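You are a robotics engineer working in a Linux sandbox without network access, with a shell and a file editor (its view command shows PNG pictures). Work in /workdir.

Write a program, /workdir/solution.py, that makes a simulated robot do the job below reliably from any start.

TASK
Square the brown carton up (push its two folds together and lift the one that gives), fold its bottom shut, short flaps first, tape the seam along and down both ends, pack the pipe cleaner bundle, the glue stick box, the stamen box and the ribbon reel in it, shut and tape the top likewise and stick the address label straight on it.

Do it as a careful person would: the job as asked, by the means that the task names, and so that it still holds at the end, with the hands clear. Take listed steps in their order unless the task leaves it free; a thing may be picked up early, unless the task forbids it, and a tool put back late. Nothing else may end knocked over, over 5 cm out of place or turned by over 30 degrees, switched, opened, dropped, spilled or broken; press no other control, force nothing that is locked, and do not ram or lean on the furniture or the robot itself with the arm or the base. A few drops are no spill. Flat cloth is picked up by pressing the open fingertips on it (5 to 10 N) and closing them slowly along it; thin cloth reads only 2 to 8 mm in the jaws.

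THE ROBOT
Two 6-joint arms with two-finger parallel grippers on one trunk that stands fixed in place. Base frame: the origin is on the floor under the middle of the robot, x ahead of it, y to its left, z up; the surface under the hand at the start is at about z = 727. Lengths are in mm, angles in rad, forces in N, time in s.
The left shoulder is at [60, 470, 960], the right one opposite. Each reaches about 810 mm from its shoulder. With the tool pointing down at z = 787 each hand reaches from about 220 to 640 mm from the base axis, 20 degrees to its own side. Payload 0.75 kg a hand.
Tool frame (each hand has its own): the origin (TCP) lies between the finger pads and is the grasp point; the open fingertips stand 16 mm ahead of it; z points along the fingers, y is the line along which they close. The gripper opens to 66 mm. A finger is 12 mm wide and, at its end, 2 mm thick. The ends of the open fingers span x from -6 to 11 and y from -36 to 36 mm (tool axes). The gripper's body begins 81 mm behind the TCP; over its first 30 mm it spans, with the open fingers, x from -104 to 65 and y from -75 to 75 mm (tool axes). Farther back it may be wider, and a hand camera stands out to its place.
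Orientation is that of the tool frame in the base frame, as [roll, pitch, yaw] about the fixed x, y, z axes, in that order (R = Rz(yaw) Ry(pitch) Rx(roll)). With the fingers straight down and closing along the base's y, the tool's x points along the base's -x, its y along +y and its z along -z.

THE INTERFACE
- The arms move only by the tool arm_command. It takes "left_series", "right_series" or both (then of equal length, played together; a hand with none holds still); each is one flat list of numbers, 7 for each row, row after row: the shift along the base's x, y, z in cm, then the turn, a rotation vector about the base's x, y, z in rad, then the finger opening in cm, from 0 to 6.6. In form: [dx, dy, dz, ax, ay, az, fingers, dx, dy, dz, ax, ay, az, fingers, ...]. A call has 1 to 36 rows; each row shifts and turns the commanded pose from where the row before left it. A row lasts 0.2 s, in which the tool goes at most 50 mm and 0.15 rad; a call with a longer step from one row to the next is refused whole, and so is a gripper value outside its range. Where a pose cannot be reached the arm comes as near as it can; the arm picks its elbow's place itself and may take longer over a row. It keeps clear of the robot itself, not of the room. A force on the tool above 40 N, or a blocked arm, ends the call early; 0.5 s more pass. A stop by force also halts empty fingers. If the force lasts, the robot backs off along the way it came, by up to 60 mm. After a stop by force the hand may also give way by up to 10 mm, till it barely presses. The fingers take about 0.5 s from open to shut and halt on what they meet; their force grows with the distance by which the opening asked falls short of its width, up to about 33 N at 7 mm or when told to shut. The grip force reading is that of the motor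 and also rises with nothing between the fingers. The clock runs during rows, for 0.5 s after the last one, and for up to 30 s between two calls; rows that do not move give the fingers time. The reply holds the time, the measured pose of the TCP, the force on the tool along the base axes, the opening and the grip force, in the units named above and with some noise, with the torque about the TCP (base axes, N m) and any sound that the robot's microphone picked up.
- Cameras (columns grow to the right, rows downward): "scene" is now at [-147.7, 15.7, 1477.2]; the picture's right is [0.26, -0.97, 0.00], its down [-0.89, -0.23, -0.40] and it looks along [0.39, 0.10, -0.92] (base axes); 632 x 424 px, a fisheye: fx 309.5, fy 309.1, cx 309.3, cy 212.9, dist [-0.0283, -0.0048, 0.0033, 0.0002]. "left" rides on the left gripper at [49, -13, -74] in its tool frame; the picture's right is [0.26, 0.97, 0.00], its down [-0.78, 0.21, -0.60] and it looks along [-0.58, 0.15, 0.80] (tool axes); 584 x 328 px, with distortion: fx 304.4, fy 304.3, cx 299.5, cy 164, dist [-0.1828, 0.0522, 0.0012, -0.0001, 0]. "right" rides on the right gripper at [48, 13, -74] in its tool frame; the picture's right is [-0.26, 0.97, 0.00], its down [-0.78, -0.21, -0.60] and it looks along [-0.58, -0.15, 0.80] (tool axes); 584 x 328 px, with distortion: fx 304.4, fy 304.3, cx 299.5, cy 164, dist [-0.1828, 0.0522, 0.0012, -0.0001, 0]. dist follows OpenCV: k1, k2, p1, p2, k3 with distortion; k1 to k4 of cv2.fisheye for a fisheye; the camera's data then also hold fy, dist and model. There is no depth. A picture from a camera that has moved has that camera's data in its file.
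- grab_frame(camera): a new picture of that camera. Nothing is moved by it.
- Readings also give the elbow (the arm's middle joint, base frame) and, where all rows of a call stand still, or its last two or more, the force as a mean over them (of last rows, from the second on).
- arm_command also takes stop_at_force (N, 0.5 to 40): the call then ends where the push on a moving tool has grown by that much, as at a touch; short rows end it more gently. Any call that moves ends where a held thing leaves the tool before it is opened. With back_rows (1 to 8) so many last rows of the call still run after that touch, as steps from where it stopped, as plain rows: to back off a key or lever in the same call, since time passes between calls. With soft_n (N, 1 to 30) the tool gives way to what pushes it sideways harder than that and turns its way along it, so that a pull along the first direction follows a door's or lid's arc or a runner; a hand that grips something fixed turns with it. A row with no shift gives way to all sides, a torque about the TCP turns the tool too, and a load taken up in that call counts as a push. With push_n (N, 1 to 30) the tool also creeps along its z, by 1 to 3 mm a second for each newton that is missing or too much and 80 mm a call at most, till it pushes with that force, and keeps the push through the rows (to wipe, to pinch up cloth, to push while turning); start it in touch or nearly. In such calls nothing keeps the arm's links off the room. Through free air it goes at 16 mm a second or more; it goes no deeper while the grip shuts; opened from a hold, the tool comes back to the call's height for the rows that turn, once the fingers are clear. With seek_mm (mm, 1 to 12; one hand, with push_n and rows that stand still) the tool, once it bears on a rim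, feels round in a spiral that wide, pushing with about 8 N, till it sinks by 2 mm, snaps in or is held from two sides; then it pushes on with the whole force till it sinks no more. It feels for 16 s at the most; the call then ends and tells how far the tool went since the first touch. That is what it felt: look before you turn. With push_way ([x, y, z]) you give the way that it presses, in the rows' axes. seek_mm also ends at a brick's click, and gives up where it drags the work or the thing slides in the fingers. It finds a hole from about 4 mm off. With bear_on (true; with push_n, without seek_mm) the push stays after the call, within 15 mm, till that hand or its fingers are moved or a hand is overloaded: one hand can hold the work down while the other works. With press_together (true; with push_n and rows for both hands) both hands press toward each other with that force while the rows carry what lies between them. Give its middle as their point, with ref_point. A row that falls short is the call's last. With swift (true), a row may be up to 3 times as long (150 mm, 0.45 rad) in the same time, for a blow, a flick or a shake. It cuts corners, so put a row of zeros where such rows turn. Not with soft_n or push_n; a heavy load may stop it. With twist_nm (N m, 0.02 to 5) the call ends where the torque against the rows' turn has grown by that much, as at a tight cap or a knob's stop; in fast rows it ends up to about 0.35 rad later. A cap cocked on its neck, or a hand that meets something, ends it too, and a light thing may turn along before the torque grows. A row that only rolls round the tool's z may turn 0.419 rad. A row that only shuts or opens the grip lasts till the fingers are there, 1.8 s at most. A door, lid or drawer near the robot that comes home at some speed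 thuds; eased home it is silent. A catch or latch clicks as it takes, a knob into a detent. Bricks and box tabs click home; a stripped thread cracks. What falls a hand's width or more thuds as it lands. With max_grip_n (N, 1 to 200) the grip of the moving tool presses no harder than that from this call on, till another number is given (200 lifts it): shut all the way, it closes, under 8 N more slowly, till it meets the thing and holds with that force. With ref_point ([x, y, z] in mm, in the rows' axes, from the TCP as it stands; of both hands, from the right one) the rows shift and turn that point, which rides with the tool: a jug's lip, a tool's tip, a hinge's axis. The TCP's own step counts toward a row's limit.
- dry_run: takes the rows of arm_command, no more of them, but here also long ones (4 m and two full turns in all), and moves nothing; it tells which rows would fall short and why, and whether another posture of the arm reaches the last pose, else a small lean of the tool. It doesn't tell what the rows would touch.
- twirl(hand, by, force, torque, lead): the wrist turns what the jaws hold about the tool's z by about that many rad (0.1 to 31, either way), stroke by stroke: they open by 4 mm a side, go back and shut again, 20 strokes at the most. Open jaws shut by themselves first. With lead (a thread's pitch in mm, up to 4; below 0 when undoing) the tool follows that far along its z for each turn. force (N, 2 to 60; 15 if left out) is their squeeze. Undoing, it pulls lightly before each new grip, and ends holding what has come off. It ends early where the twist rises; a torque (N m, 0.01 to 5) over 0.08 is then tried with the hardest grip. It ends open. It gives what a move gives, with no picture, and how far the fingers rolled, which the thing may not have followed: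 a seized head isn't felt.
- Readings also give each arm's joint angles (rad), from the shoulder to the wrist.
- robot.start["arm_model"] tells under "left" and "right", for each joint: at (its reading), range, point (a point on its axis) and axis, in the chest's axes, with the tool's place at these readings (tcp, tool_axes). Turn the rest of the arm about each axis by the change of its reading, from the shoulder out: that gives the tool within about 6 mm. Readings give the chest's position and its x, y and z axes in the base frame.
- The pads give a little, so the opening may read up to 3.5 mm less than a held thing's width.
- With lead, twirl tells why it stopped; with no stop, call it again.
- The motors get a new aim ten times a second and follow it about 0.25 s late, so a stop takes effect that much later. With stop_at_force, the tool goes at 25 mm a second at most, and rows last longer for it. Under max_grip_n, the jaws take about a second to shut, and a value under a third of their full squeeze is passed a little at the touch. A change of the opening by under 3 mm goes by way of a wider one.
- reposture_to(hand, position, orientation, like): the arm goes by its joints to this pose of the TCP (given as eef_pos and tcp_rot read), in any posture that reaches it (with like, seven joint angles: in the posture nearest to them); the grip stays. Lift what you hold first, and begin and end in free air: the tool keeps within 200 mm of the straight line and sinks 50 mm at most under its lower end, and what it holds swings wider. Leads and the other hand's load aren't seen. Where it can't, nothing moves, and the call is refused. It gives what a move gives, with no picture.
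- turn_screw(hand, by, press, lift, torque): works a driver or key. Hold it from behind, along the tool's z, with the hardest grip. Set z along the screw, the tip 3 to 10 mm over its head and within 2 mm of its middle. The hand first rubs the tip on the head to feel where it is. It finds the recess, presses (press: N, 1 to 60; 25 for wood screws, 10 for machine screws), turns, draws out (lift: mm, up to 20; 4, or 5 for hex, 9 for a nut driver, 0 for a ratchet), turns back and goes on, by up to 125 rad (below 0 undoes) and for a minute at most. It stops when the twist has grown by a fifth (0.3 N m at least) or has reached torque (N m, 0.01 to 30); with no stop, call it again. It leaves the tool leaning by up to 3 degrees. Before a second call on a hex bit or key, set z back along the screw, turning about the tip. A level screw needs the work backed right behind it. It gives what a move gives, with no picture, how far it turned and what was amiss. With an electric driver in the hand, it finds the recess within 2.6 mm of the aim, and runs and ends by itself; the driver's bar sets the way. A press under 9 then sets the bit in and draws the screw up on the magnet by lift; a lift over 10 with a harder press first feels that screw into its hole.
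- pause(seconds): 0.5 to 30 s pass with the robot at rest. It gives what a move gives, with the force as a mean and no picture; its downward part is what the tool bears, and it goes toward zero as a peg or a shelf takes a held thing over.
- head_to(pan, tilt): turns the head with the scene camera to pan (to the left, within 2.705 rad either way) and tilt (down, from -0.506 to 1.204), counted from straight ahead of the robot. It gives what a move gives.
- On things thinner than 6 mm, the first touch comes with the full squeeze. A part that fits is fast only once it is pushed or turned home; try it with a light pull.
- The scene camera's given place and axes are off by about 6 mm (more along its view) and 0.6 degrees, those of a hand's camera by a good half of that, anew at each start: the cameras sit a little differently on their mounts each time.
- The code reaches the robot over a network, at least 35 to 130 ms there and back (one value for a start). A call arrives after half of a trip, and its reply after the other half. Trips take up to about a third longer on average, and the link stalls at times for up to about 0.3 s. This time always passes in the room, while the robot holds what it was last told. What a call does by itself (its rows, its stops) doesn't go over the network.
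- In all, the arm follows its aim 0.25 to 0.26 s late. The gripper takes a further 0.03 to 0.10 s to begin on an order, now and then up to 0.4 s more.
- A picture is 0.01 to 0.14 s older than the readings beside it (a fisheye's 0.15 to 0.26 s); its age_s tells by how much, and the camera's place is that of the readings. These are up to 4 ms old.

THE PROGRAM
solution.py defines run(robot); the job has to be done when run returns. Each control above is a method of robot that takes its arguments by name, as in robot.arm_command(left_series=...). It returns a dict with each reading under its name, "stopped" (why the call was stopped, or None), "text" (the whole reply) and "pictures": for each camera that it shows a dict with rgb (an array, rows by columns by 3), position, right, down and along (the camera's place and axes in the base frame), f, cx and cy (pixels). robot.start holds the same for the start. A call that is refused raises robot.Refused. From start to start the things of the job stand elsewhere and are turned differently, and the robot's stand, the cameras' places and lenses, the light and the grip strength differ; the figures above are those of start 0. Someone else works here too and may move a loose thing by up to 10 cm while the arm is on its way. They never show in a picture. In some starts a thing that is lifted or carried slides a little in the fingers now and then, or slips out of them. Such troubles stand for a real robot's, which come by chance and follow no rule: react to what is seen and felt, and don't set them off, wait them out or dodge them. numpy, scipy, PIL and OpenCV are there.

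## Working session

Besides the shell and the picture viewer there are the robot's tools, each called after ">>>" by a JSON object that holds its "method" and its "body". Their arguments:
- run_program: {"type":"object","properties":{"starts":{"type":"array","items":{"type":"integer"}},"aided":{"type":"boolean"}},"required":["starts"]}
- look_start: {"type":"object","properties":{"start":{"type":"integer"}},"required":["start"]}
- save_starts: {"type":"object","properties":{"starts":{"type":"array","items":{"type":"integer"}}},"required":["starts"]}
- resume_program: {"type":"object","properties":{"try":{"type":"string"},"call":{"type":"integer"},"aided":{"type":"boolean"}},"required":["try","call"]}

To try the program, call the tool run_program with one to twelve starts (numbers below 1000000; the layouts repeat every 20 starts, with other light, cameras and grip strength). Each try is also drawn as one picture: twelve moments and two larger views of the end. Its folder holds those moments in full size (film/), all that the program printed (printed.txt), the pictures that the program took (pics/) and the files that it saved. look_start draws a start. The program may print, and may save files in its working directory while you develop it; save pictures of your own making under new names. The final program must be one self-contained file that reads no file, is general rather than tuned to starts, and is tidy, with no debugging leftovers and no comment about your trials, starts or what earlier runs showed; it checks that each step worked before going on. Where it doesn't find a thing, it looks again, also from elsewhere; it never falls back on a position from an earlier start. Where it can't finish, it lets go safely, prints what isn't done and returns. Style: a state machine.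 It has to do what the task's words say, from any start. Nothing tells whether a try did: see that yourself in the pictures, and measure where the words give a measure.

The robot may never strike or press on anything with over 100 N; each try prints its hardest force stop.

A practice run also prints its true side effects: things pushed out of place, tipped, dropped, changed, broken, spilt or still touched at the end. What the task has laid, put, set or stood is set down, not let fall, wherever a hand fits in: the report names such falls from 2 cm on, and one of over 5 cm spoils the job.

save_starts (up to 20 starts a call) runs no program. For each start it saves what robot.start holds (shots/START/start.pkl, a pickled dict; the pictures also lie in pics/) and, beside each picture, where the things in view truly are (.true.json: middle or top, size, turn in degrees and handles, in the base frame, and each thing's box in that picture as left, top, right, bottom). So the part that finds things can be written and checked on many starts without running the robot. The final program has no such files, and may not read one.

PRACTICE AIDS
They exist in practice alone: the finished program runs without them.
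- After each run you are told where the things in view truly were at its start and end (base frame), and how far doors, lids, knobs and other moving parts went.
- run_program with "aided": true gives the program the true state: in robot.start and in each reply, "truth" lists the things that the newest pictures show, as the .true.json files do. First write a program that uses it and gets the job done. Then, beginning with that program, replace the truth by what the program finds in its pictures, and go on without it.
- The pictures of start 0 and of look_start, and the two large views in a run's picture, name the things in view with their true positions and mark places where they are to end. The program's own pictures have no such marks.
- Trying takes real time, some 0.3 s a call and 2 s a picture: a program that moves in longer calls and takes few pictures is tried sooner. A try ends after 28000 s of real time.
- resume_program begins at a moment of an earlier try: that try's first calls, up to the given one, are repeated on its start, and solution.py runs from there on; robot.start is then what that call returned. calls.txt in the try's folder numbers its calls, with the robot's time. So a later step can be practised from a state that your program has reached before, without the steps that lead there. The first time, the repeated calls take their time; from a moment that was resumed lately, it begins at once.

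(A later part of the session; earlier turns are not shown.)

```bash
cd /workdir/dev; cat src/30_things.py src/35_carton.py
```

```text
# ----------------------------------------------------- things on the table

TABLE, MAT = 725.0, 727.0
Part = namedtuple("Part", "outline low high colours")
Shape = namedtuple("Shape", "parts period")          # period: the turn that leaves it the same


def oblong(length, width, x=0.0, y=0.0):
    return np.array([(1, -1), (1, 1), (-1, 1), (-1, -1)]) * (length / 2, width / 2) + (x, y)


def disc(radius, x=0.0, y=0.0):
    return np.array([(x + radius * cos(a), y + radius * sin(a)) for a in range(0, 360, 12)])


FLAT_CARTON = np.array([(126, -177.5), (126, 30), (126, 177), (-126, 177), (-126, 30), (-126, -177.5)])
# The gun's origin is its roller and its x runs from the handle to the roller.
SHAPES = {
    "mat": Shape([Part(oblong(350, 420), 0.5, 2, "slate pale")], 180),
    "flat carton": Shape([Part(FLAT_CARTON, 3.5, (15, 8, 11, 8, 15, 15), "brown orange")], 180),
    "pipe cleaner bundle": Shape([Part(oblong(137, 36), 3, 25, "lilac pink white")], 180),
    "glue stick box": Shape([Part(oblong(105, 34), 1, 18, "blue pale")], 180),
    "stamen box": Shape([Part(oblong(48, 48), 1, 28, "pink")], 90),
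    "ribbon reel": Shape([Part(disc(24), 2, 26, "red pink")], 0),
    "label": Shape([Part(oblong(90, 62), 75, 75.5, "white")], 180),
    "tape gun": Shape([Part(disc(37, -103.3, 59.6), 54, 54, "blue pale slate"),
                       Part(oblong(130, 20, -228, 31.4), 14, 42, "blue pale slate")], 360),
}


class Thing:
    """A shape lying on the table at place = (x, y, yaw)."""

    def __init__(self, name, place=(0, 0, 0), floor=TABLE):
        self.name, self.shape = name, SHAPES[name]
        self.place, self.floor = vec(*place), floor
        self.score = 0.0

    @property
    def p(self):
        return at_height(self.place, self.floor)

    @property
    def yaw(self):
        return self.place[2]

    @property
    def radius(self):
        return max(np.linalg.norm(part.outline, axis=1).max() for part in self.shape.parts)

    def rim(self, part, eye, places=None, count=48):
        """Points on a part's silhouette as seen from an eye, and their outward
        directions, for one place or an array of places."""
        places = self.place if places is None else places
        corners = part.outline @ (1, 1j)
        sides = np.roll(corners, -1) - corners
        ends = np.cumsum(abs(sides))
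        along = (np.arange(count) + 0.5) / count * ends[-1]
        k = np.searchsorted(ends, along)
        turn = np.exp(1j * np.radians(places[..., 2:]))
        ways = sides[k] / abs(sides[k]) * turn
        points = ((corners[k] + sides[k]) * turn - (ends[k] - along) * ways
                  + places[..., :1] + 1j * places[..., 1:2])
        facing = ((eye[0] + 1j * eye[1] - points) / ways).imag < 0
        z = self.floor + np.where(facing, part.low, np.broadcast_to(part.high, len(sides))[k])
        return np.stack([points.real, points.imag, z], -1), np.stack([ways.imag, -ways.real, 0 * z], -1)

    def match(self, camera, places, margin):
        """Up to 1, for a silhouette that has the thing's colours just inside it and
        not just outside. What is hidden counts neither way."""
        total, chance = 0, 0 if self.radius > 200 else 0.5
        for part in self.shape.parts:
            points, out = self.rim(part, camera.p, places, 36)
            image = np.dstack([camera.colour(part.colours), camera.clear])
            inner, outer = (sample(image, camera.project(points + k * out)) for k in (-margin, margin))
            total += (((inner - outer)[..., 0] - chance) * inner[..., 1] * outer[..., 1]).mean(-1)
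        return total / len(self.shape.parts) / (1 - chance)

    def edges(self, camera, window):
        """Where the picture shows the silhouette, up to window mm from where it is
        expected: points in the thing's frame, their pixels, and normals in the picture."""
        found = []
        for part in self.shape.parts:
            points, out = self.rim(part, camera.p, count=int(30 + self.radius / 2.5))
            pixels = camera.project(points)
            normals = (camera.project(points + np.cross(Z, out)) - pixels) @ [[0, 1], [-1, 0]]
            normals /= np.linalg.norm(normals, axis=1, keepdims=True) + 1e-9
            scale = ((camera.project(points + out) - pixels) * normals).sum(1)
            normals *= np.sign(scale)[:, None]
            span = max(2.0, window * camera.focal[0] / np.linalg.norm(points - camera.p, axis=1).mean())
            steps = np.arange(-span - 3, span + 3.1, 0.5)
            lines = pixels[:, None] + steps[:, None] * normals[:, None]
            rgb, own, clear = (sample(image, lines) for image in
                               (camera.rgb, camera.colour(part.colours), camera.clear))
            slope = np.linalg.norm(rgb[:, 8:-4] - rgb[:, 4:-8], axis=2)
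            fitting = own[:, :-12] * (clear - own)[:, 12:] > 0.6
            best = (slope * fitting)[:, 1:-1].argmax(1) + 1
            each = np.arange(len(best))
            before, peak, after = (slope[each, best + k] for k in (-1, 0, 1))
            good = (fitting[each, best] & (peak > np.maximum(before, after)) & (peak > 15)
                    & ((points - camera.p) @ camera.R[:, 2] > 30))
            at = steps[best + 6] + 0.25 * (after - before) / np.maximum(2 * peak - before - after, 1e-3)
            found.append(np.hstack([(points - self.p) @ rz(self.yaw),
                                    pixels + at[:, None] * normals, normals])[good])
        return np.vstack(found)


def edge_errors(camera, place, floor, edges):
    points = at_height(place, floor) + edges[:, :3] @ rz(place[2]).T
    return ((camera.project(points) - edges[:, 3:5]) * edges[:, 5:]).sum(1)


def refine(thing, cameras):
    """Settle a thing's place on its edges in the pictures."""
    for window in (9, 5, 3):
        seen, start = [thing.edges(camera, window) for camera in cameras], thing.place
        thing.place = least_squares(
            lambda place: np.concatenate([edge_errors(camera, place, thing.floor, edges)
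                                          for camera, edges in zip(cameras, seen)]
                                         + [(place - start) / 15]),
            start, loss="cauchy", f_scale=window / 4).x
    thing.score = max(thing.match(camera, thing.place, 6) for camera in cameras)
    return thing


def find(name, cameras, middle, spread, yaws=None, floor=TABLE, allowed=None):
    """The best place for a thing within spread of a middle; its score says how good it is."""
    thing = Thing(name, floor=floor)
    spots = np.array(list(itertools.product(*(np.arange(m - s, m + s + 1, 7.0) for m, s
                                              in zip(middle, np.broadcast_to(spread, 2))))))
    if allowed:
        spots = spots[allowed(spots)]
    part = thing.shape.parts[0]
    anchor = part.outline.mean(0) @ (1, 1j)
    if name not in ("mat", "flat carton"):
        near = spots[:, None] + np.vstack([disc(15)[::5], disc(35)[::3]])
        near = np.dstack([near, np.full(near.shape[:2], floor + np.max(part.high))])
        amount = sum(sample(c.colour(part.colours), c.project(near)).mean(1) for c in cameras)
        spots = spots[amount >= min(0.15, amount.max())]
    first, last = yaws or (0, thing.shape.period)
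    best = -math.inf
    for yaw in np.arange(first, last + 1, 700 / thing.radius):
        back = anchor * np.exp(1j * math.radians(yaw))
        places = np.column_stack([spots - (back.real, back.imag), np.full(len(spots), yaw)])
        scores = sum(thing.match(camera, places, 7) for camera in cameras)
        if scores.max() > best:
            best, thing.place = scores.max(), places[scores.argmax()]
    return refine(thing, cameras)


# ------------------------------------------------------------- calibration

Shot = namedtuple("Shot", "name camera readings")
ARM_DOUBT = vec(0.015, 0.015, 0.015, 0.015, 0.04, 0.08, 3, 3, 3, 0.005, 0.005, 0.005)
SCENE_DOUBT = vec(6, 6, 10, 0.01, 0.01, 0.01)
FINGER_CORNERS = np.array([(7.1, -33.4, 16.2), (7.1, 33.4, 16.2)])


def fingertips(cameras, mount):
    """The pixels of the open fingers' corners, which stay put while all else moves."""
    mean = np.mean([camera.rgb[..., 0] for camera in cameras], axis=0).astype(np.uint8)
    pixels = []
    for inward, guess in zip((1, -1), cameras[0].placed(*mount[:2]).project(FINGER_CORNERS)):
        u, v = guess.astype(int) - 32
        dark = cv2.threshold(mean[v:v + 76, u:u + 64], 0, 1, cv2.THRESH_BINARY_INV | cv2.THRESH_OTSU)[1]
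        labels = cv2.connectedComponents(dark, connectivity=4)[1]
        finger = np.argwhere(labels == np.bincount(labels[dark > 0]).argmax())[:, ::-1]
        ahead = finger @ (inward, -1.3)
        pixels.append(finger[ahead > ahead.max() - 1.5].mean(0) + (u, v))
    return np.array(pixels)


def calibrate(rig, shots, things):
    """Fit the joints' offsets, the cameras' mounts and the things' places to the
    edges in all shots. Gives the number of edge points that each camera agrees with."""
    mounts = {hand: arm.mount for hand, arm in rig.arms.items()}
    views = {hand: [shot.camera for shot in shots if shot.name == hand] for hand in HANDS}
    tips = {hand: fingertips(views[hand], mounts[hand]) for hand in HANDS}
    starts = np.array([thing.place for thing in things])
    doubt = np.concatenate([ARM_DOUBT, ARM_DOUBT, SCENE_DOUBT, np.tile((20, 20, 5), len(things))])

    def apply(unknowns):
        left, right, scene, moves = np.split(unknowns * doubt, (12, 24, 30))
        for (hand, arm), v in zip(rig.arms.items(), (left, right)):
            arm.offset = v[:6]
            arm.mount = Pose(mounts[hand].p + v[6:9], rotmat(v[9:]) @ mounts[hand].R)
        rig.scene_shift, rig.scene_turn = scene[:3], rotmat(scene[3:])
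        for thing, place in zip(things, starts + moves.reshape(-1, 3)):
            thing.place = place
        return [rig.locate(*shot) for shot in shots]

    def errors(unknowns, seen):
        of_edges = [np.concatenate([edge_errors(camera, thing.place, thing.floor, edges)
                                    for thing, edges in zip(things, found) if len(edges)] + [[]])
                    for camera, found in zip(apply(unknowns), seen)]
        of_tips = [views[hand][0].placed(*arm.mount[:2]).project(FINGER_CORNERS) - tips[hand]
                   for hand, arm in rig.arms.items()]
        return of_edges + [np.repeat(of_tips, 40) / 3]

    unknowns = np.zeros(len(doubt))
    for window in (40, 30, 20, 12, 8, 5, 3, 3):
        seen = [[thing.edges(camera, window) for thing in things] for camera in apply(unknowns)]
        now = np.concatenate(errors(unknowns, seen))
        slopes = np.array([np.concatenate(errors(unknowns + nudge, seen)) - now
                           for nudge in np.eye(len(doubt)) * 1e-3]).T * 1e3
        step = np.zeros(len(doubt))
        for scale in np.geomspace(window, window / 4, 8):
            weights = 0.1 / (scale**2 + (now + slopes @ step) ** 2)
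            step = -np.linalg.solve(slopes.T * weights @ slopes + np.eye(len(doubt)),
                                    slopes.T @ (weights * now) + unknowns)
        unknowns = unknowns + step
    agreed = Counter()
    for shot, left_over in zip(shots, errors(unknowns, seen)):
        agreed[shot.name] += int((abs(left_over) < 1).sum())
    return agreed


# -------------------------------------------------------- the carton, set up

HALF_WIDTH, HALF_LENGTH, CARD, FLAP = 76.7, 107.0, 3.5, 75.5
# Each wall's outward direction, its distance from the middle, half its width and half its height.
WALLS = {"near": (-X, HALF_WIDTH, HALF_LENGTH, 51), "far": (X, HALF_WIDTH, HALF_LENGTH, 51),
         "left": (Y, HALF_LENGTH, HALF_WIDTH, 47), "right": (-Y, HALF_LENGTH, HALF_WIDTH, 47)}


class Carton:
    """The squared carton, on its open flaps (stilts) or on its shut bottom. Its frame
    has y along the seam and its origin level with the upper long flaps' hinges.
    flaps holds the upper flaps' angles from upright, inward."""

    def __init__(self, place, stilts):
        self.place, self.stilts = vec(*place), stilts
        self.flaps = dict.fromkeys(WALLS, 0.0)
        self.score = 0.0

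    @property
    def R(self):
        return rz(self.place[2])

    @property
    def top(self):
        return at_height(self.place, MAT + 102 + (FLAP if self.stilts else CARD / 2))

    @property
    def middle(self):
        return self.top - 51 * Z

    def at(self, x, y, z):
        return self.top + self.R @ vec(x, y, z)

    def panels(self):
        """The upper flaps and then the sides below them, each as a corner and two edges."""
        upper, rest = [], []
        for name, (out, distance, width, height) in WALLS.items():
            across, angle = np.cross(Z, out), self.flaps[name]
            hinge = out * (distance + 1) + Z * (height - 51)
            upper.append((hinge - across * (width - 2), across * 2 * (width - 2),
                          FLAP * (Z * cos(angle) - out * sin(angle))))
            rest.append((hinge - across * width, across * 2 * width, Z * (MAT - self.top[2] - hinge[2])))
        return np.array(upper + rest)

    def lines(self, eye):
        """Points on the panels' edges that an eye sees, in the carton's frame, with each
        edge's direction and the direction into its panel."""
        panels, found = self.panels(), []
        for (corner, a, b), angle in itertools.zip_longest(panels, self.flaps.values(), fillvalue=0):
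            sides = [(corner + b, a, -b), (corner, b, a), (corner + a, b, -a)]
            if abs(angle) > 25:
                sides.append((corner, a, b))
            for start, way, inward in sides:
                shares = np.arange(4, norm(way), 8)[:, None] / norm(way)
                found.append(np.broadcast_arrays(start + shares * way, unit(way), unit(inward)))
        points, ways, inward = np.hstack(found)
        rays = (eye - self.top) @ self.R - points
        rays /= np.linalg.norm(rays, axis=1, keepdims=True)
        seen = np.ones(len(points), bool)
        for corner, a, b in panels:
            normal = np.cross(a, b)
            ahead = (corner - points) @ normal / (rays @ normal + 1e-9)
            hit = points + ahead[:, None] * rays - corner
            seen &= ~((ahead > 4) & (abs(hit @ a / (a @ a) - 0.5) < 0.5)
                      & (abs(hit @ b / (b @ b) - 0.5) < 0.5))
        return points[seen], ways[seen], inward[seen]

    def match(self, camera, places):
        """For each place, how well each point of the carton's edges agrees with the picture."""
        points, ways, inward = self.lines(camera.p)
        turns = Rotation.from_euler("z", places[:, 2:], degrees=True).as_matrix().transpose(0, 2, 1)
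        tops = np.column_stack([places[:, :2], np.full(len(places), self.top[2])])[:, None]
        pixels, onward, inside = (camera.project(tops + some @ turns)
                                  for some in (points, points + ways, points + 8 * inward))
        along = onward - pixels
        along /= np.linalg.norm(along, axis=-1, keepdims=True)
        slopes = sample(camera.slopes, pixels)
        contrast = np.linalg.norm(slopes[..., :2] * along[..., 1:] - slopes[..., 2:] * along[..., :1],
                                  axis=-1)
        foreign = sample(camera.colour("slate pale blue"), inside)
        return (contrast / (contrast + 5) - 0.3 - 0.5 * foreign) * sample(camera.clear, pixels)

    def fit(self, camera, spread=20, turn=8, swing=20):
        """Settle the place and the flaps' angles on a picture."""
        for spread, turn, swing, step in ((spread, turn, swing, 4), (4, 2, min(swing, 8), 1),
                                          (1, 0.5, 0, 0.5)):
            shifts = np.arange(-spread, spread + 0.1, step)
            places = self.place + list(itertools.product(shifts, shifts,
                                                         np.arange(-turn, turn + 0.1, step / 2)))
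            scores = np.concatenate([self.match(camera, some).sum(1)
                                     for some in np.array_split(places, len(places) // 1500 + 1)])
            self.place = places[scores.argmax()]
            for name, angle in self.flaps.items():
                tried = {}
                for self.flaps[name] in angle + np.arange(-swing, swing + 0.1, 2):
                    tried[self.flaps[name]] = self.match(camera, self.place[None]).sum()
                self.flaps[name] = max(tried, key=lambda a: tried[a] - abs(a - angle) / 50)
        agreement = self.match(camera, self.place[None])
        self.score = agreement.sum() / max(np.count_nonzero(agreement), 80)
        return self
```

```bash
cd /workdir/dev; cat harness.py truth.py x_collect.py new.py mock2.py calall.py; cat pr; cat mont.py
```

```text
# ---- dev harness
import pickle, builtins, io, time, base64, zlib, traceback
np.set_printoptions(precision=1, suppress=True, linewidth=200)
OUT = []
TAP = None
def print(*a, **k):
    f = io.StringIO(); builtins.print(*a, file=f, **k); OUT.append((f'#{TAP.n} {TAP.t:.0f}s ' if TAP else '') + f.getvalue())
class Tap:
    def __init__(s, robot, n=0):
        s.r = robot; s.start = robot.start; s.Refused = robot.Refused; s.n = n; s.log = []; s.T = {}; s.t = 0; s.marks = []
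        s.note('start', {}, robot.start)
    def note(s, name, kw, r):
        s.t = r.get('t', s.t)
        for t in r.get('truth', []): s.T[t['name']] = dict(t, n=s.n)
        e = {k: v for k, v in r.items() if k != 'pictures'}
        e.update(n=s.n, call=name, kw=kw, pics={c: {k: v for k, v in P.items() if k != 'rgb'} for c, P in (r.get('pictures') or {}).items()})
        s.log.append(e)
        extra = [l for l in r.get('text', '').split('\n') if l.startswith('heard')]
        if name == 'arm_command' and (extra or r['stopped']): print('  TEXT', extra, r['stopped'] or '')
    def __getattr__(s, name):
        def call(**kw):
            r = getattr(s.r, name)(**kw); s.n += 1; s.note(name, kw, r); return r
        return call
def run(robot):
    global TAP
    TAP = Tap(robot, globals().get('N0', 0))
    try: main(TAP)
    except Exception: print(traceback.format_exc()[-1500:])
    finally:
        pickle.dump(TAP.log, open('log.pkl', 'wb')); pickle.dump(TAP.marks, open('marks.pkl', 'wb')); open('out.txt', 'w').write(''.join(OUT))
ITEMN=('pipe cleaner bundle','glue stick box','stamen box','ribbon reel')
def true_place(T,name):
    if name=='flat carton':
        t=T['brown carton inside']; yaw=t['yaw']+90; return vec(*(t['top']+rz(yaw)@[45,-75,0])[:2],yaw)
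    if name=='label': t=T['address label']; return vec(*t['centre'][:2],t['yaw']+90)
    if name=='tape gun': t=T['blue tape gun']; return vec(*(t['centre']+rz(t['yaw'])@[141,-50,0])[:2],t['yaw'])
    if name=='mat': t=T['hamper tray']; return vec(t['centre'][0]+37,t['centre'][1]-620,0)
    t=T[name]; return vec(*t['centre'][:2],t['yaw'])
def perr(T,th):
    d=th.place-true_place(T,th.name); d[2]=wrap(d[2],th.shape.period) if th.shape.period else 0; return d
def true_box(T):
    "centre and yaw of the squared carton from any flap's hinge"
    for n,t in T.items():
        if n.endswith('flap') and abs(t['axis'][2])<.1:
            short=n.split()[2] in('left','right'); up=t['pivot'][2]>815; out=np.cross(t['axis'],Z)*(-1 if up else 1)
            return vec(*(t['pivot']-unit(out)*(107 if short else 76.7))[:2],wrap(heading_of(out)+90*short,180))
    return np.full(3,np.nan)
VIEWS = {"left": [(280,100,880,-105,35,0),(400,100,880,-60,75,90),(280,-20,1000,-30,35,180),(280,100,940,-60,90,0),(460,40,940,-105,15,-135),(460,100,940,-90,15,135),(280,40,1000,-105,55,-135),(340,-20,880,-30,35,0)],
 "right": [(460,-360,880,105,75,-45),(340,-300,880,90,90,45),(280,-300,1000,60,55,90),(400,-420,940,90,15,135),(460,-420,880,30,35,180),(460,-300,940,90,15,-135),(340,-420,1000,60,35,180),(460,-300,880,30,90,90)]}
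def main(tap):
    rig=Rig(tap); rig.take(tap.head_to(pan=-0.2,tilt=0.9))
    park={h:Pose(vec(280,440*SIDE[h],1030),aim(0,90),66) for h in HANDS}
    rig.travel(park); rig.picture('scene')
    for k in range(8):
        rig.travel({h:Pose(vec(*VIEWS[h][k][:3]),aim(*VIEWS[h][k][3:]),66) for h in HANDS},hold=1)
        for h in HANDS: rig.picture(h)
        print([rig.arms[h].pose().p-rig.arms[h].goal.p for h in HANDS])
    T=tap.T; todo={h:[] for h in HANDS}
    for n in ('pipe cleaner bundle','glue stick box','stamen box','ribbon reel'):
        t=T[n]
        for h in ('right','left'):
            a=rig.arms[h]; rad=heading_of(t['centre']-a.shoulder); R=aim(rad+wrap(t['yaw']-rad,180),90)
            P=Pose(t['centre']+Z*100+R[:,0]*55,R,66)
            if a.can_reach(P): todo[h].append(P); break
    t=T.get('blue tape gun')
    if t:
        G=rz(t['yaw']); todo['right']+=[Pose(t['centre']+G@vec(-10,0,210),aim(t['yaw'],50,180)@rz(20*(1 if wrap(t['yaw']-heading_of(t['centre']-rig.arms['right'].shoulder))<0 else -1)),66)]
    t=T['address label']; todo['left']+=[Pose(t['centre']+vec(0,0,130),aim(0,50,180),66)]
    for k in range(5):
        go={h:todo[h][k] for h in HANDS if k<len(todo[h])}
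        if len(go)==2 and norm(go['left'].p-go['right'].p)<330: todo['left'].insert(k,None); go['left']=park['left']
        if go:
            try: rig.travel(go,hold=1)
            except Trouble as e: print(e); continue
            for h in go:
                if go[h] is not park[h]: rig.picture(h)
    rig.travel(park); rig.picture('scene')
import glob,pickle,sys,os,json,time
for _f in sorted(glob.glob('/workdir/dev/src/*.py')): exec(compile(open(_f).read(),_f,'exec'))
np.set_printoptions(precision=1,suppress=True,linewidth=200)
def shot(i):
    s=pickle.load(open(f'/workdir/shots/{i}/start.pkl','rb')); T={}
    for c in ['scene','left','right']:
        for t in json.load(open(f'/workdir/shots/{i}/pics/000_{c}.true.json'))['things']: T[t['name']]=t
    return s,T
class Still:
    def __init__(s,i): s.start=shot(i)[0]
    def grab_frame(s,camera): return s.start
def grid(ims,cols,f='/tmp/a.png'):
    ims=[np.clip(i,0,255).astype(np.uint8) for i in ims]; ims=[np.dstack([i]*3) if i.ndim==2 else i for i in ims]
    H=max(i.shape[0] for i in ims);W=max(i.shape[1] for i in ims)
    ims=[np.pad(i,((0,H-i.shape[0]),(0,W-i.shape[1]),(0,0))) for i in ims]
    while len(ims)%cols: ims.append(ims[0]*0)
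    cv2.imwrite(f,np.vstack([np.hstack(ims[j:j+cols]) for j in range(0,len(ims),cols)])[...,::-1])
class Replay:
    "a recorded try; at(n) makes the rig stand as at call n"
    def __init__(s,run):
        s.dir=sorted(glob.glob(f'/workdir/runs/{run}'))[0]; s.log=pickle.load(open(s.dir+'/log.pkl','rb')); s.by={e['n']:e for e in s.log}
        s.frames=[(e['n'],e['kw']['camera']) for e in s.log if e['call']=='grab_frame']
        fs=sorted(glob.glob(s.dir+'/pics/*.png'),key=lambda f:int(os.path.basename(f).split('_')[0])); s.file=dict(zip(s.frames[::-1],fs[::-1]))
        s.file.update({(0,c):f'{s.dir}/pics/000_{c}.png' for c in('scene','left','right')}); s.start=s.full(s.log[0]) if s.log[0]['n']==0 else s.log[0]
        s.T={t['name']:t for e in s.log for t in e.get('truth',[])}
    def full(s,e): return dict(e,pictures={c:dict(P,rgb=cv2.imread(s.file[e['n'],c])[...,::-1]) for c,P in e['pics'].items()})
    def grab_frame(s,camera): return s.full(s.by[s.n])
    def at(s,rig,n):
        s.n=n; rig.take([e for e in s.log if e['n']<=n and 'left_eef_pos' in e][-1])
    def pic(s,rig,n):
        s.at(rig,n); return rig.picture(s.by[n]['kw']['camera'])
    def truth(s,n): return {t['name']:t for e in s.log if e['n']<=n for t in e.get('truth',[])}
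COL=dict(brown=(150,110,70),orange=(255,140,0),slate=(60,80,120),blue=(0,90,255),pale=(150,220,255),lilac=(170,90,255),pink=(255,130,190),red=(255,0,0),white=(255,255,255),dark=(40,40,40),green=(0,150,0))
def classes(cam): return np.array([COL[e[0]] for e in PALETTE])[cam.classes]*(.5+.5*cam.clear[...,None])
def draw(cam,things,w=3,sc=1):
    im=cv2.resize(cam.rgb,None,fx=sc,fy=sc,interpolation=cv2.INTER_CUBIC)
    def dots(U,col):
        for u in (U+.5)*sc-.5:
            if abs(u).max()<5000: cv2.circle(im,tuple(int(x*8) for x in u),8,col,-1,cv2.LINE_AA,3)
    for th in things:
        for part in th.shape.parts: dots(cam.project(th.rim(part,cam.p,count=int(30+th.radius/2.5))[0]),(255,0,0))
        dots(th.edges(cam,w)[:,3:5],(0,255,0))
    return im
def load(st):
    r=Replay(f'033_start{st}'); rig=Rig(r); a,rig.scene_shift,rig.scene_turn,th=pickle.load(open(f'/tmp/cal{st}.pkl','rb'))
    for h in HANDS: rig.arms[h].offset=a[h][0]; rig.arms[h].nominal=rig.arms[h].mount; rig.arms[h].mount=Pose(*a[h][1])
    return r,rig,[Thing(*t) for t in th]
ST=(0,1,2,4,5,7,8,9,13,14)
def topview(cam,th,x0,x1,y0,y1,z,res,gridmm=0):
    xs=np.arange(x1,x0,-res); ys=np.arange(y1,y0,-res)
    G=np.stack([*np.meshgrid(xs,ys,indexing='ij'),np.full((len(xs),len(ys)),z)],-1); im=sample(cam.rgb,cam.project(th.p+G@rz(th.yaw).T))
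    if gridmm: im[(abs(wrap(G[...,0],gridmm))<res*.51)&(abs(wrap(G[...,1],gridmm))<res*1.51)|(abs(wrap(G[...,0],gridmm))<res*1.51)&(abs(wrap(G[...,1],gridmm))<res*.51)]=(0,255,0)
    return im
def drawbox(cam,b,sc=2,half=85):
    u=cam.project(b.middle).astype(int)-half; im=cv2.resize(cam.rgb[u[1]:u[1]+2*half,u[0]:u[0]+2*half],None,fx=sc,fy=sc,interpolation=cv2.INTER_CUBIC)
    for p in (cam.project(b.top+b.lines(cam.p)[0]@b.R.T)-u+.5)*sc-.5: cv2.circle(im,tuple(int(x*8) for x in p),5,(0,255,0),-1,cv2.LINE_AA,3)
    return im
exec(open('/workdir/dev/truth.py').read())
import sys,pickle,json,os,numpy as np
G={}; exec(compile(open('/workdir/solution.py').read(),'solution.py','exec'),G); globals().update({k:v for k,v in G.items() if k!='print'})
class Mock:
    class Refused(Exception): pass
    def __init__(s,i):
        s.start=pickle.load(open(f'/workdir/shots/{i}/start.pkl','rb'))
        s.T=[t for c in('scene','left','right') for t in json.load(open(f'/workdir/shots/{i}/pics/000_{c}.true.json'))['things']]
        s.start['truth']=s.T; s.st=dict(s.start,text='',stopped=None,pictures={}); s.rig=Rig(s); s.c={h:a.command for h,a in s.rig.arms.items()}
    def arm_command(s,**k):
        for h,a in s.rig.arms.items():
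            rows=np.reshape(k.get(h+'_series',[]),(-1,7))
            for r in rows:
                s.c[h]=Pose(s.c[h].p+r[:3]*10,rotmat(r[3:6])@s.c[h].R); q=a.inverse(s.c[h],a.readings); a.readings=q-a.lead(q,0*q,ZERO)
                s.st[h+'_joint angles']=np.insert(a.readings,2,0); s.st[h+'_grip_width']=r[6]*10
            if len(rows): n=len(rows)
        s.st['t']+=.6+.2*n
        return dict(s.st)
    def pause(s,**k): return dict(s.st)
    head_to=pause
    def grab_frame(s,camera): return dict(pictures={camera:s.start['pictures'][camera]},truth=s.T)
os.chdir('/tmp')
for i in map(int,sys.argv[1:]):
    G['OUT'].clear(); G['run'](Mock(i)); print(i,G['TAP'].t,''.join(G['OUT'][8:]))
exec(open('/workdir/dev/new.py').read())
for st in map(int,sys.argv[1:]):
    r=Replay(f'033_start{st}'); rig=Rig(r); t0=time.time()
    shots=[]
    for n,c in r.frames[:17]: shots.append(Shot(c,r.pic(rig,n),None if c=='scene' else rig.arms[c].readings))
    cam=[shots[0].camera]; t1=time.time()
    mat=find('mat',cam,(400,-230),(120,200),(-3,3)); th=[mat,find('flat carton',cam,mat.place,130,(-45,45))]
    gun=find('tape gun',cam,(480,-560),(200,200),(-40,40))
    th+=[find(n,cam,(420,50),(260,350)) for n in ITEMN+('label',)]
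    t2=time.time(); print(st,'scene',*[f'{t.name[:4]}{perr(r.T,t).round().astype(int)}{t.score:.2f}' for t in th+[gun]])
    ag=calibrate(rig,shots,th)
    print('   cal',*[f'{t.name[:4]}{perr(r.T,t)}' for t in th])
    print('   ',*[f'{np.degrees(a.offset)} {a.mount.p}' for a in rig.arms.values()],rig.scene_shift,list(ag.values()),np.diff([t0,t1,t2,time.time()]))
    rig.robot=rig.reply=None; pickle.dump(({h:(a.offset,tuple(a.mount)) for h,a in rig.arms.items()},rig.scene_shift,rig.scene_turn,[(t.name,t.place) for t in th]),open(f'/tmp/cal{st}.pkl','wb'))
#!/bin/bash
d=$(ls -dt /workdir/runs/* | head -1); [ -n "$1" ] && d=$(ls -d /workdir/runs/$1* | head -1)
cat $d/out.txt $d/printed.txt 2>/dev/null | grep -v '^ *\.\?$' | cut -c1-${2:-260}
#!/usr/bin/env python3
# usage: mont.py run(or 'last') cols scale pattern...
import sys,glob,cv2,numpy as np,os
run=sys.argv[1]
run=sorted(glob.glob('/workdir/runs/*'),key=os.path.getmtime)[-1] if run=='last' else glob.glob(f'/workdir/runs/{run}*')[0]
cols=int(sys.argv[2]); sc=float(sys.argv[3])
fs=[]
for p in sys.argv[4:]:
    sl=None
    if '@' in p: p,sl=p.split('@')
    a=[f for f in sorted(glob.glob(f'{run}/{p}' if '/' in p else f'{run}/pics/{p}')) if f.endswith(('png','jpg')) and '/000_' not in f]
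    fs+=eval(f'a[{sl}]') if sl else a
ims=[]
for f in fs:
    im=cv2.resize(cv2.imread(f),None,fx=sc,fy=sc,interpolation=cv2.INTER_CUBIC if sc>1 else cv2.INTER_AREA)
    cv2.putText(im,os.path.basename(f)[:-4],(3,14),0,.5,(0,255,255),1); ims.append(im)
H=max(i.shape[0] for i in ims);W=max(i.shape[1] for i in ims)
ims=[np.pad(i,((0,H-i.shape[0]),(0,W-i.shape[1]),(0,0))) for i in ims]
while len(ims)%cols: ims.append(ims[0]*0)
cv2.imwrite('/tmp/a.png',np.vstack([np.hstack(ims[j:j+cols]) for j in range(0,len(ims),cols)])); print(run,len(fs))
```

```bash
cd /workdir/dev; for f in ok_square.py ok_short.py ok_long.py; do echo "#### $f"; cat $f; done
```

```text
#### ok_square.py
def main(b):
    b.head(-0.2,0.9)
    t=tr(b.last,'brown carton'); yaw=t['yaw']+90; M=rz(yaw); o=np.array(t['centre'])+M@Y*105; o[2]=0; V=M@Y
    P=lambda y,z,x=0:o+M@A(x,y,z)
    RL=aim(-75+yaw,52,-90); RR=aim(90+yaw,62,90)
    TL=(0,2*np.sign(RL[2,1]),16); TR=(0,2*np.sign(RR[2,1]),16); zl,zr=730.5,735.7
    b.jmove(left=at(P(8,775),RL,TL,0),right=at(P(-368,775),RR,TR,0),quiet=True)
    b.move(left=at(P(8,745),RL,TL,0),right=at(P(-368,750),RR,TR,0),free=True,quiet=True)
    b.move(left=[at(P(y,zl),RL,TL,0) for y in(8,0)],right=[at(P(y,zr),RR,TR,0) for y in(-368,-360)],step=5,quiet=True)
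    b.move(left=(None,None,0),right=(None,None,0),push={'left':-8*V,'right':8*V},rows=5,quiet=True)
    b.move(right=at(P(-359,zr+16),RR,TR,0),step=2,quiet=True); b.carton()
    if ang(b)<6: return
    def arc(th,r,o=0):
        a=math.radians(th); return at(P(-210-r*math.cos(a)-o*math.sin(a),730.5+r*math.sin(a)-o*math.cos(a)),RR,TR,0)
    b.move(left=(None,None,0),right=[arc(t,150) for t in(20,30,40)],step=10,push={'left':-2*V,'right':2*V},quiet=True)
    b.move(left=(None,None,0),right=[arc(t,150) for t in(50,60,72)],step=10); b.carton()
    def larc(ph,out=0):
        a=math.radians(ph); return at(P(-210+210*math.cos(a)+out,730.5+210*math.sin(a)),aim(-75+yaw,52-ph/2.5,-90),TL,0)
    for ph in(15,30,45,60,75):
        b.move(left=larc(ph),step=10); print(ph+72,end=''); b.carton()
    b.pic('scene');b.pic('right');b.pic('left')
    for ph,F in((60,1.5),(45,1),(30,.5),(18,0)):
        b.move(left=larc(ph),right=arc(72,150),step=10,quiet=True,push={'left':-F*V,'right':F*V}); print(ph+72,end=''); b.carton()
    b.move(left=larc(1),right=arc(89,150),step=8,quiet=True); b.carton()
    b.move(left=larc(1,20),right=arc(70,160),step=8,quiet=True); b.carton()
    b.move(left=[at(P(30,770),RL,TL,0),at(P(100,870),RL,TL,66)],quiet=True); b.carton()
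    if ang(b)<60 and 'MOCK' not in globals(): return
    t=tr(b.last,'brown carton'); yaw=t['yaw']+90; M=rz(yaw); o=np.array(t['centre'])+M@Y*105; o[2]=0; V=M@Y
    def both(c,phi,gap,yw):
        M=rz(yw); Q=M@ry(phi)
        return dict(left=at(c+Q@A(-15,106+gap,33),Q@aim(-90,0,-90),TIP,66),right=at(c+Q@A(-15,-106-gap,33),Q@aim(90,0,90),TIP,66))
    def seq(L): return {h:[d[h] for d in L] for h in HANDS}
    c=P(-105,804)
    b.jmove(**both(c+Z*20,0,70,yaw),quiet=True); b.move(**both(c,0,30,yaw),free=True); b.carton()
    b.move(**both(c,0,2,yaw),step=6); b.carton()
    b.move(**both(c,0,0,yaw),push={'left':-4*V,'right':4*V},rows=4); b.carton(); b.pic('scene')
    W=A(385,-110,853.5)
    b.move(**both(c+Z*90,0,0,yaw),step=20); b.carton()
    b.move(**seq([both((c+Z*90)*(1-k)+k*(W+Z*40),90*k,0,yaw*(1-k)) for k in np.linspace(0,1,16)[1:]]),step=20); b.carton()
    b.move(**both(W,90,0,0),step=6); b.carton()
    b.move(**both(W,90,0,0),push={'left':0*V,'right':0*V},rows=4,quiet=True)
    b.move(**both(W,90,60,0),step=10,quiet=True); b.carton()
    b.pic('scene');b.pic('right');b.pic('left')
    for t in b.last['truth']:
        if 'carton' in t['name']: print({k:v for k,v in t.items() if k in('name','centre','pivot','axis','now','yaw','tilt','top')})
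#### ok_short.py
def main(b):
    c=A(388.5,-110,853); M=rz(-1)
    def sf(h,a,r=50,o=3):
        s=1 if h=='left' else -1; t=math.radians(a)
        return at(c+M@A(0,s*(107-r*math.sin(t)+o*math.cos(t)),47+r*math.cos(t)+o*math.sin(t)),M@aim(-90*s,np.interp(a,[0,90,135],[15,50,64]),-90*s),TIP,0)
    def ff(a,F,d): 
        t=math.radians(a); return {h:F*(-s*d*math.cos(t)-Z*math.sin(t)) for h,s in(('left',1),('right',-1))}
    b.move(**{h:sf(h,0,50,25) for h in HANDS},free=True,quiet=True)
    b.move(**{h:sf(h,0,50,3) for h in HANDS},step=8,quiet=True)
    for a in([20,40],[60,75,90],[105,120],[135],[142]):
        b.move(**{h:[sf(h,x) for x in a] for h in HANDS},step=8,push=ff(a[-1],2,Y)); print(a[-1],end=''); b.carton()
    b.move(**{h:[sf(h,x) for x in range(120,-1,-15)]+[sf(h,0,100,30)] for h in HANDS},step=15,quiet=True,push=ff(0,0,Y)); b.carton()
    def lf(h,a,r=55,o=4):
        s=-1 if h=='left' else 1; t=math.radians(a)
        return at(c+M@A(s*(76.7-r*math.sin(t)+o*math.cos(t)),0,51+r*math.cos(t)+o*math.sin(t)),M@(aim(-62,50,-90) if s<0 else aim(115,35,90)),TIP,0)
    b.move(**{h:[lf(h,0,100,20),lf(h,0,55,20)] for h in HANDS},free=True,quiet=True)
    b.move(**{h:lf(h,0) for h in HANDS},step=8,quiet=True)
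    for a in([20,40],[60,75],[90]):
        b.move(**{h:[lf(h,x) for x in a] for h in HANDS},step=8,push=ff(a[-1],2.5,-X)); print(a[-1],end=''); b.carton()
    b.pic('scene')
    b.move(**{h:[lf(h,x) for x in(75,60,45,30)] for h in HANDS},step=10,push=ff(0,0,X),quiet=True)
    b.move(**{h:(b.goal[h][0]+A(0,s*120,40),None,66) for h,s in(('left',1),('right',-1))},quiet=True); b.carton()
    b.pic('scene');b.pic('left')
    for p in([420,-500,900],[560,-500,880],[620,-520,820],[400,-530,830]):
        R=aim(0,90,180)@ry(30)
        b.jmove(right=(A(*p),R,66),quiet=True,hold=1); b.pic('right')
    b.carton()
#### ok_long.py
def main(b):
    b.grip={h:0 for h in HANDS}
    c=A(389.7,-108,904); M=rz(-1)
    P=lambda *v:c+M@A(*v)
    RH=M@aim(90,67,-90); s=np.sign(RH[2,1])
    hold=lambda y,z:at(P(6,y,z),RH,(0,35*s,16),66)
    def gf(h,a,y,g,r=60):
        s=-1 if h=='left' else 1; Q=ry(-s*a)
        return at(P(s*76.7,-s*y,0)+M@Q@A(0,0,r),M@Q@(aim(-90,12,0) if s<0 else aim(90,12,180)),TIP,g)
    def lf(h,a,y,r=55,o=4):
        s=-1 if h=='left' else 1; t=math.radians(a)
        return at(P(s*(76.7-r*math.sin(t)+o*math.cos(t)),y,r*math.cos(t)+o*math.sin(t)),M@(aim(-80,42,-90) if s<0 else aim(100,42,90)),TIP,0)
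    b.jmove(right=hold(-60,150),left=gf('left',0,135,50),quiet=True)
    b.move(right=[hold(0,135),hold(50,115)],left=[gf('left',0,100,50),gf('left',0,70,50)],quiet=True,free=True)
    b.move(left=gf('left',0,70,0),hold=3); b.carton()
    b.move(right=[hold(50,32),hold(44,-6)],step=12,push={'right':-2*Z}); b.carton()
    b.move(left=[gf('left',a,70,0) for a in(20,40)],step=8,push={'left':-1*Z}); b.carton()
    b.pic('scene')
    b.move(right=[hold(44,45),hold(30,100),hold(-60,140)],step=25,push={'right':0*Z},quiet=True); b.carton()
    b.move(left=[gf('left',a,70,0) for a in(60,78)],step=8); b.carton()
    b.move(left=[gf('left',a,70,0) for a in(60,38)],step=12,push={'left':0*Z},quiet=True); b.carton()
    b.jmove(right=gf('right',0,150,50),quiet=True)
    b.move(right=gf('right',0,70,50),quiet=True); b.move(right=gf('right',0,70,0),hold=3); b.carton()
    b.move(right=[gf('right',a,70,0) for a in(20,40,60,78)],step=8,push={'right':-1*Z}); b.carton()
    b.move(right=[gf('right',a,70,0) for a in(60,38)],step=12,push={'right':0*Z},quiet=True)
    b.move(**{h:gf(h,38,70,20) for h in HANDS},hold=2,quiet=True)
    b.move(**{h:gf(h,38,140,20) for h in HANDS},quiet=True); b.carton()
    b.move(**{h:[lf(h,20,s*100,95),lf(h,15,0,60)] for h,s in(('left',1),('right',-1))},quiet=True)
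    b.move(**{h:[lf(h,x,0) for x in(30,45,60,75,90)] for h in HANDS},step=8,push={h:-5*Z for h in HANDS}); b.carton()
    b.pic('scene')
    b.move(**{h:[lf(h,x,0) for x in(75,60,45,30)] for h in HANDS},step=10,push={h:0*Z for h in HANDS},quiet=True)
    b.move(**{h:(b.goal[h][0]+A(0,s*120,40),None,66) for h,s in(('left',1),('right',-1))},quiet=True); b.carton()
    b.pic('scene')
```

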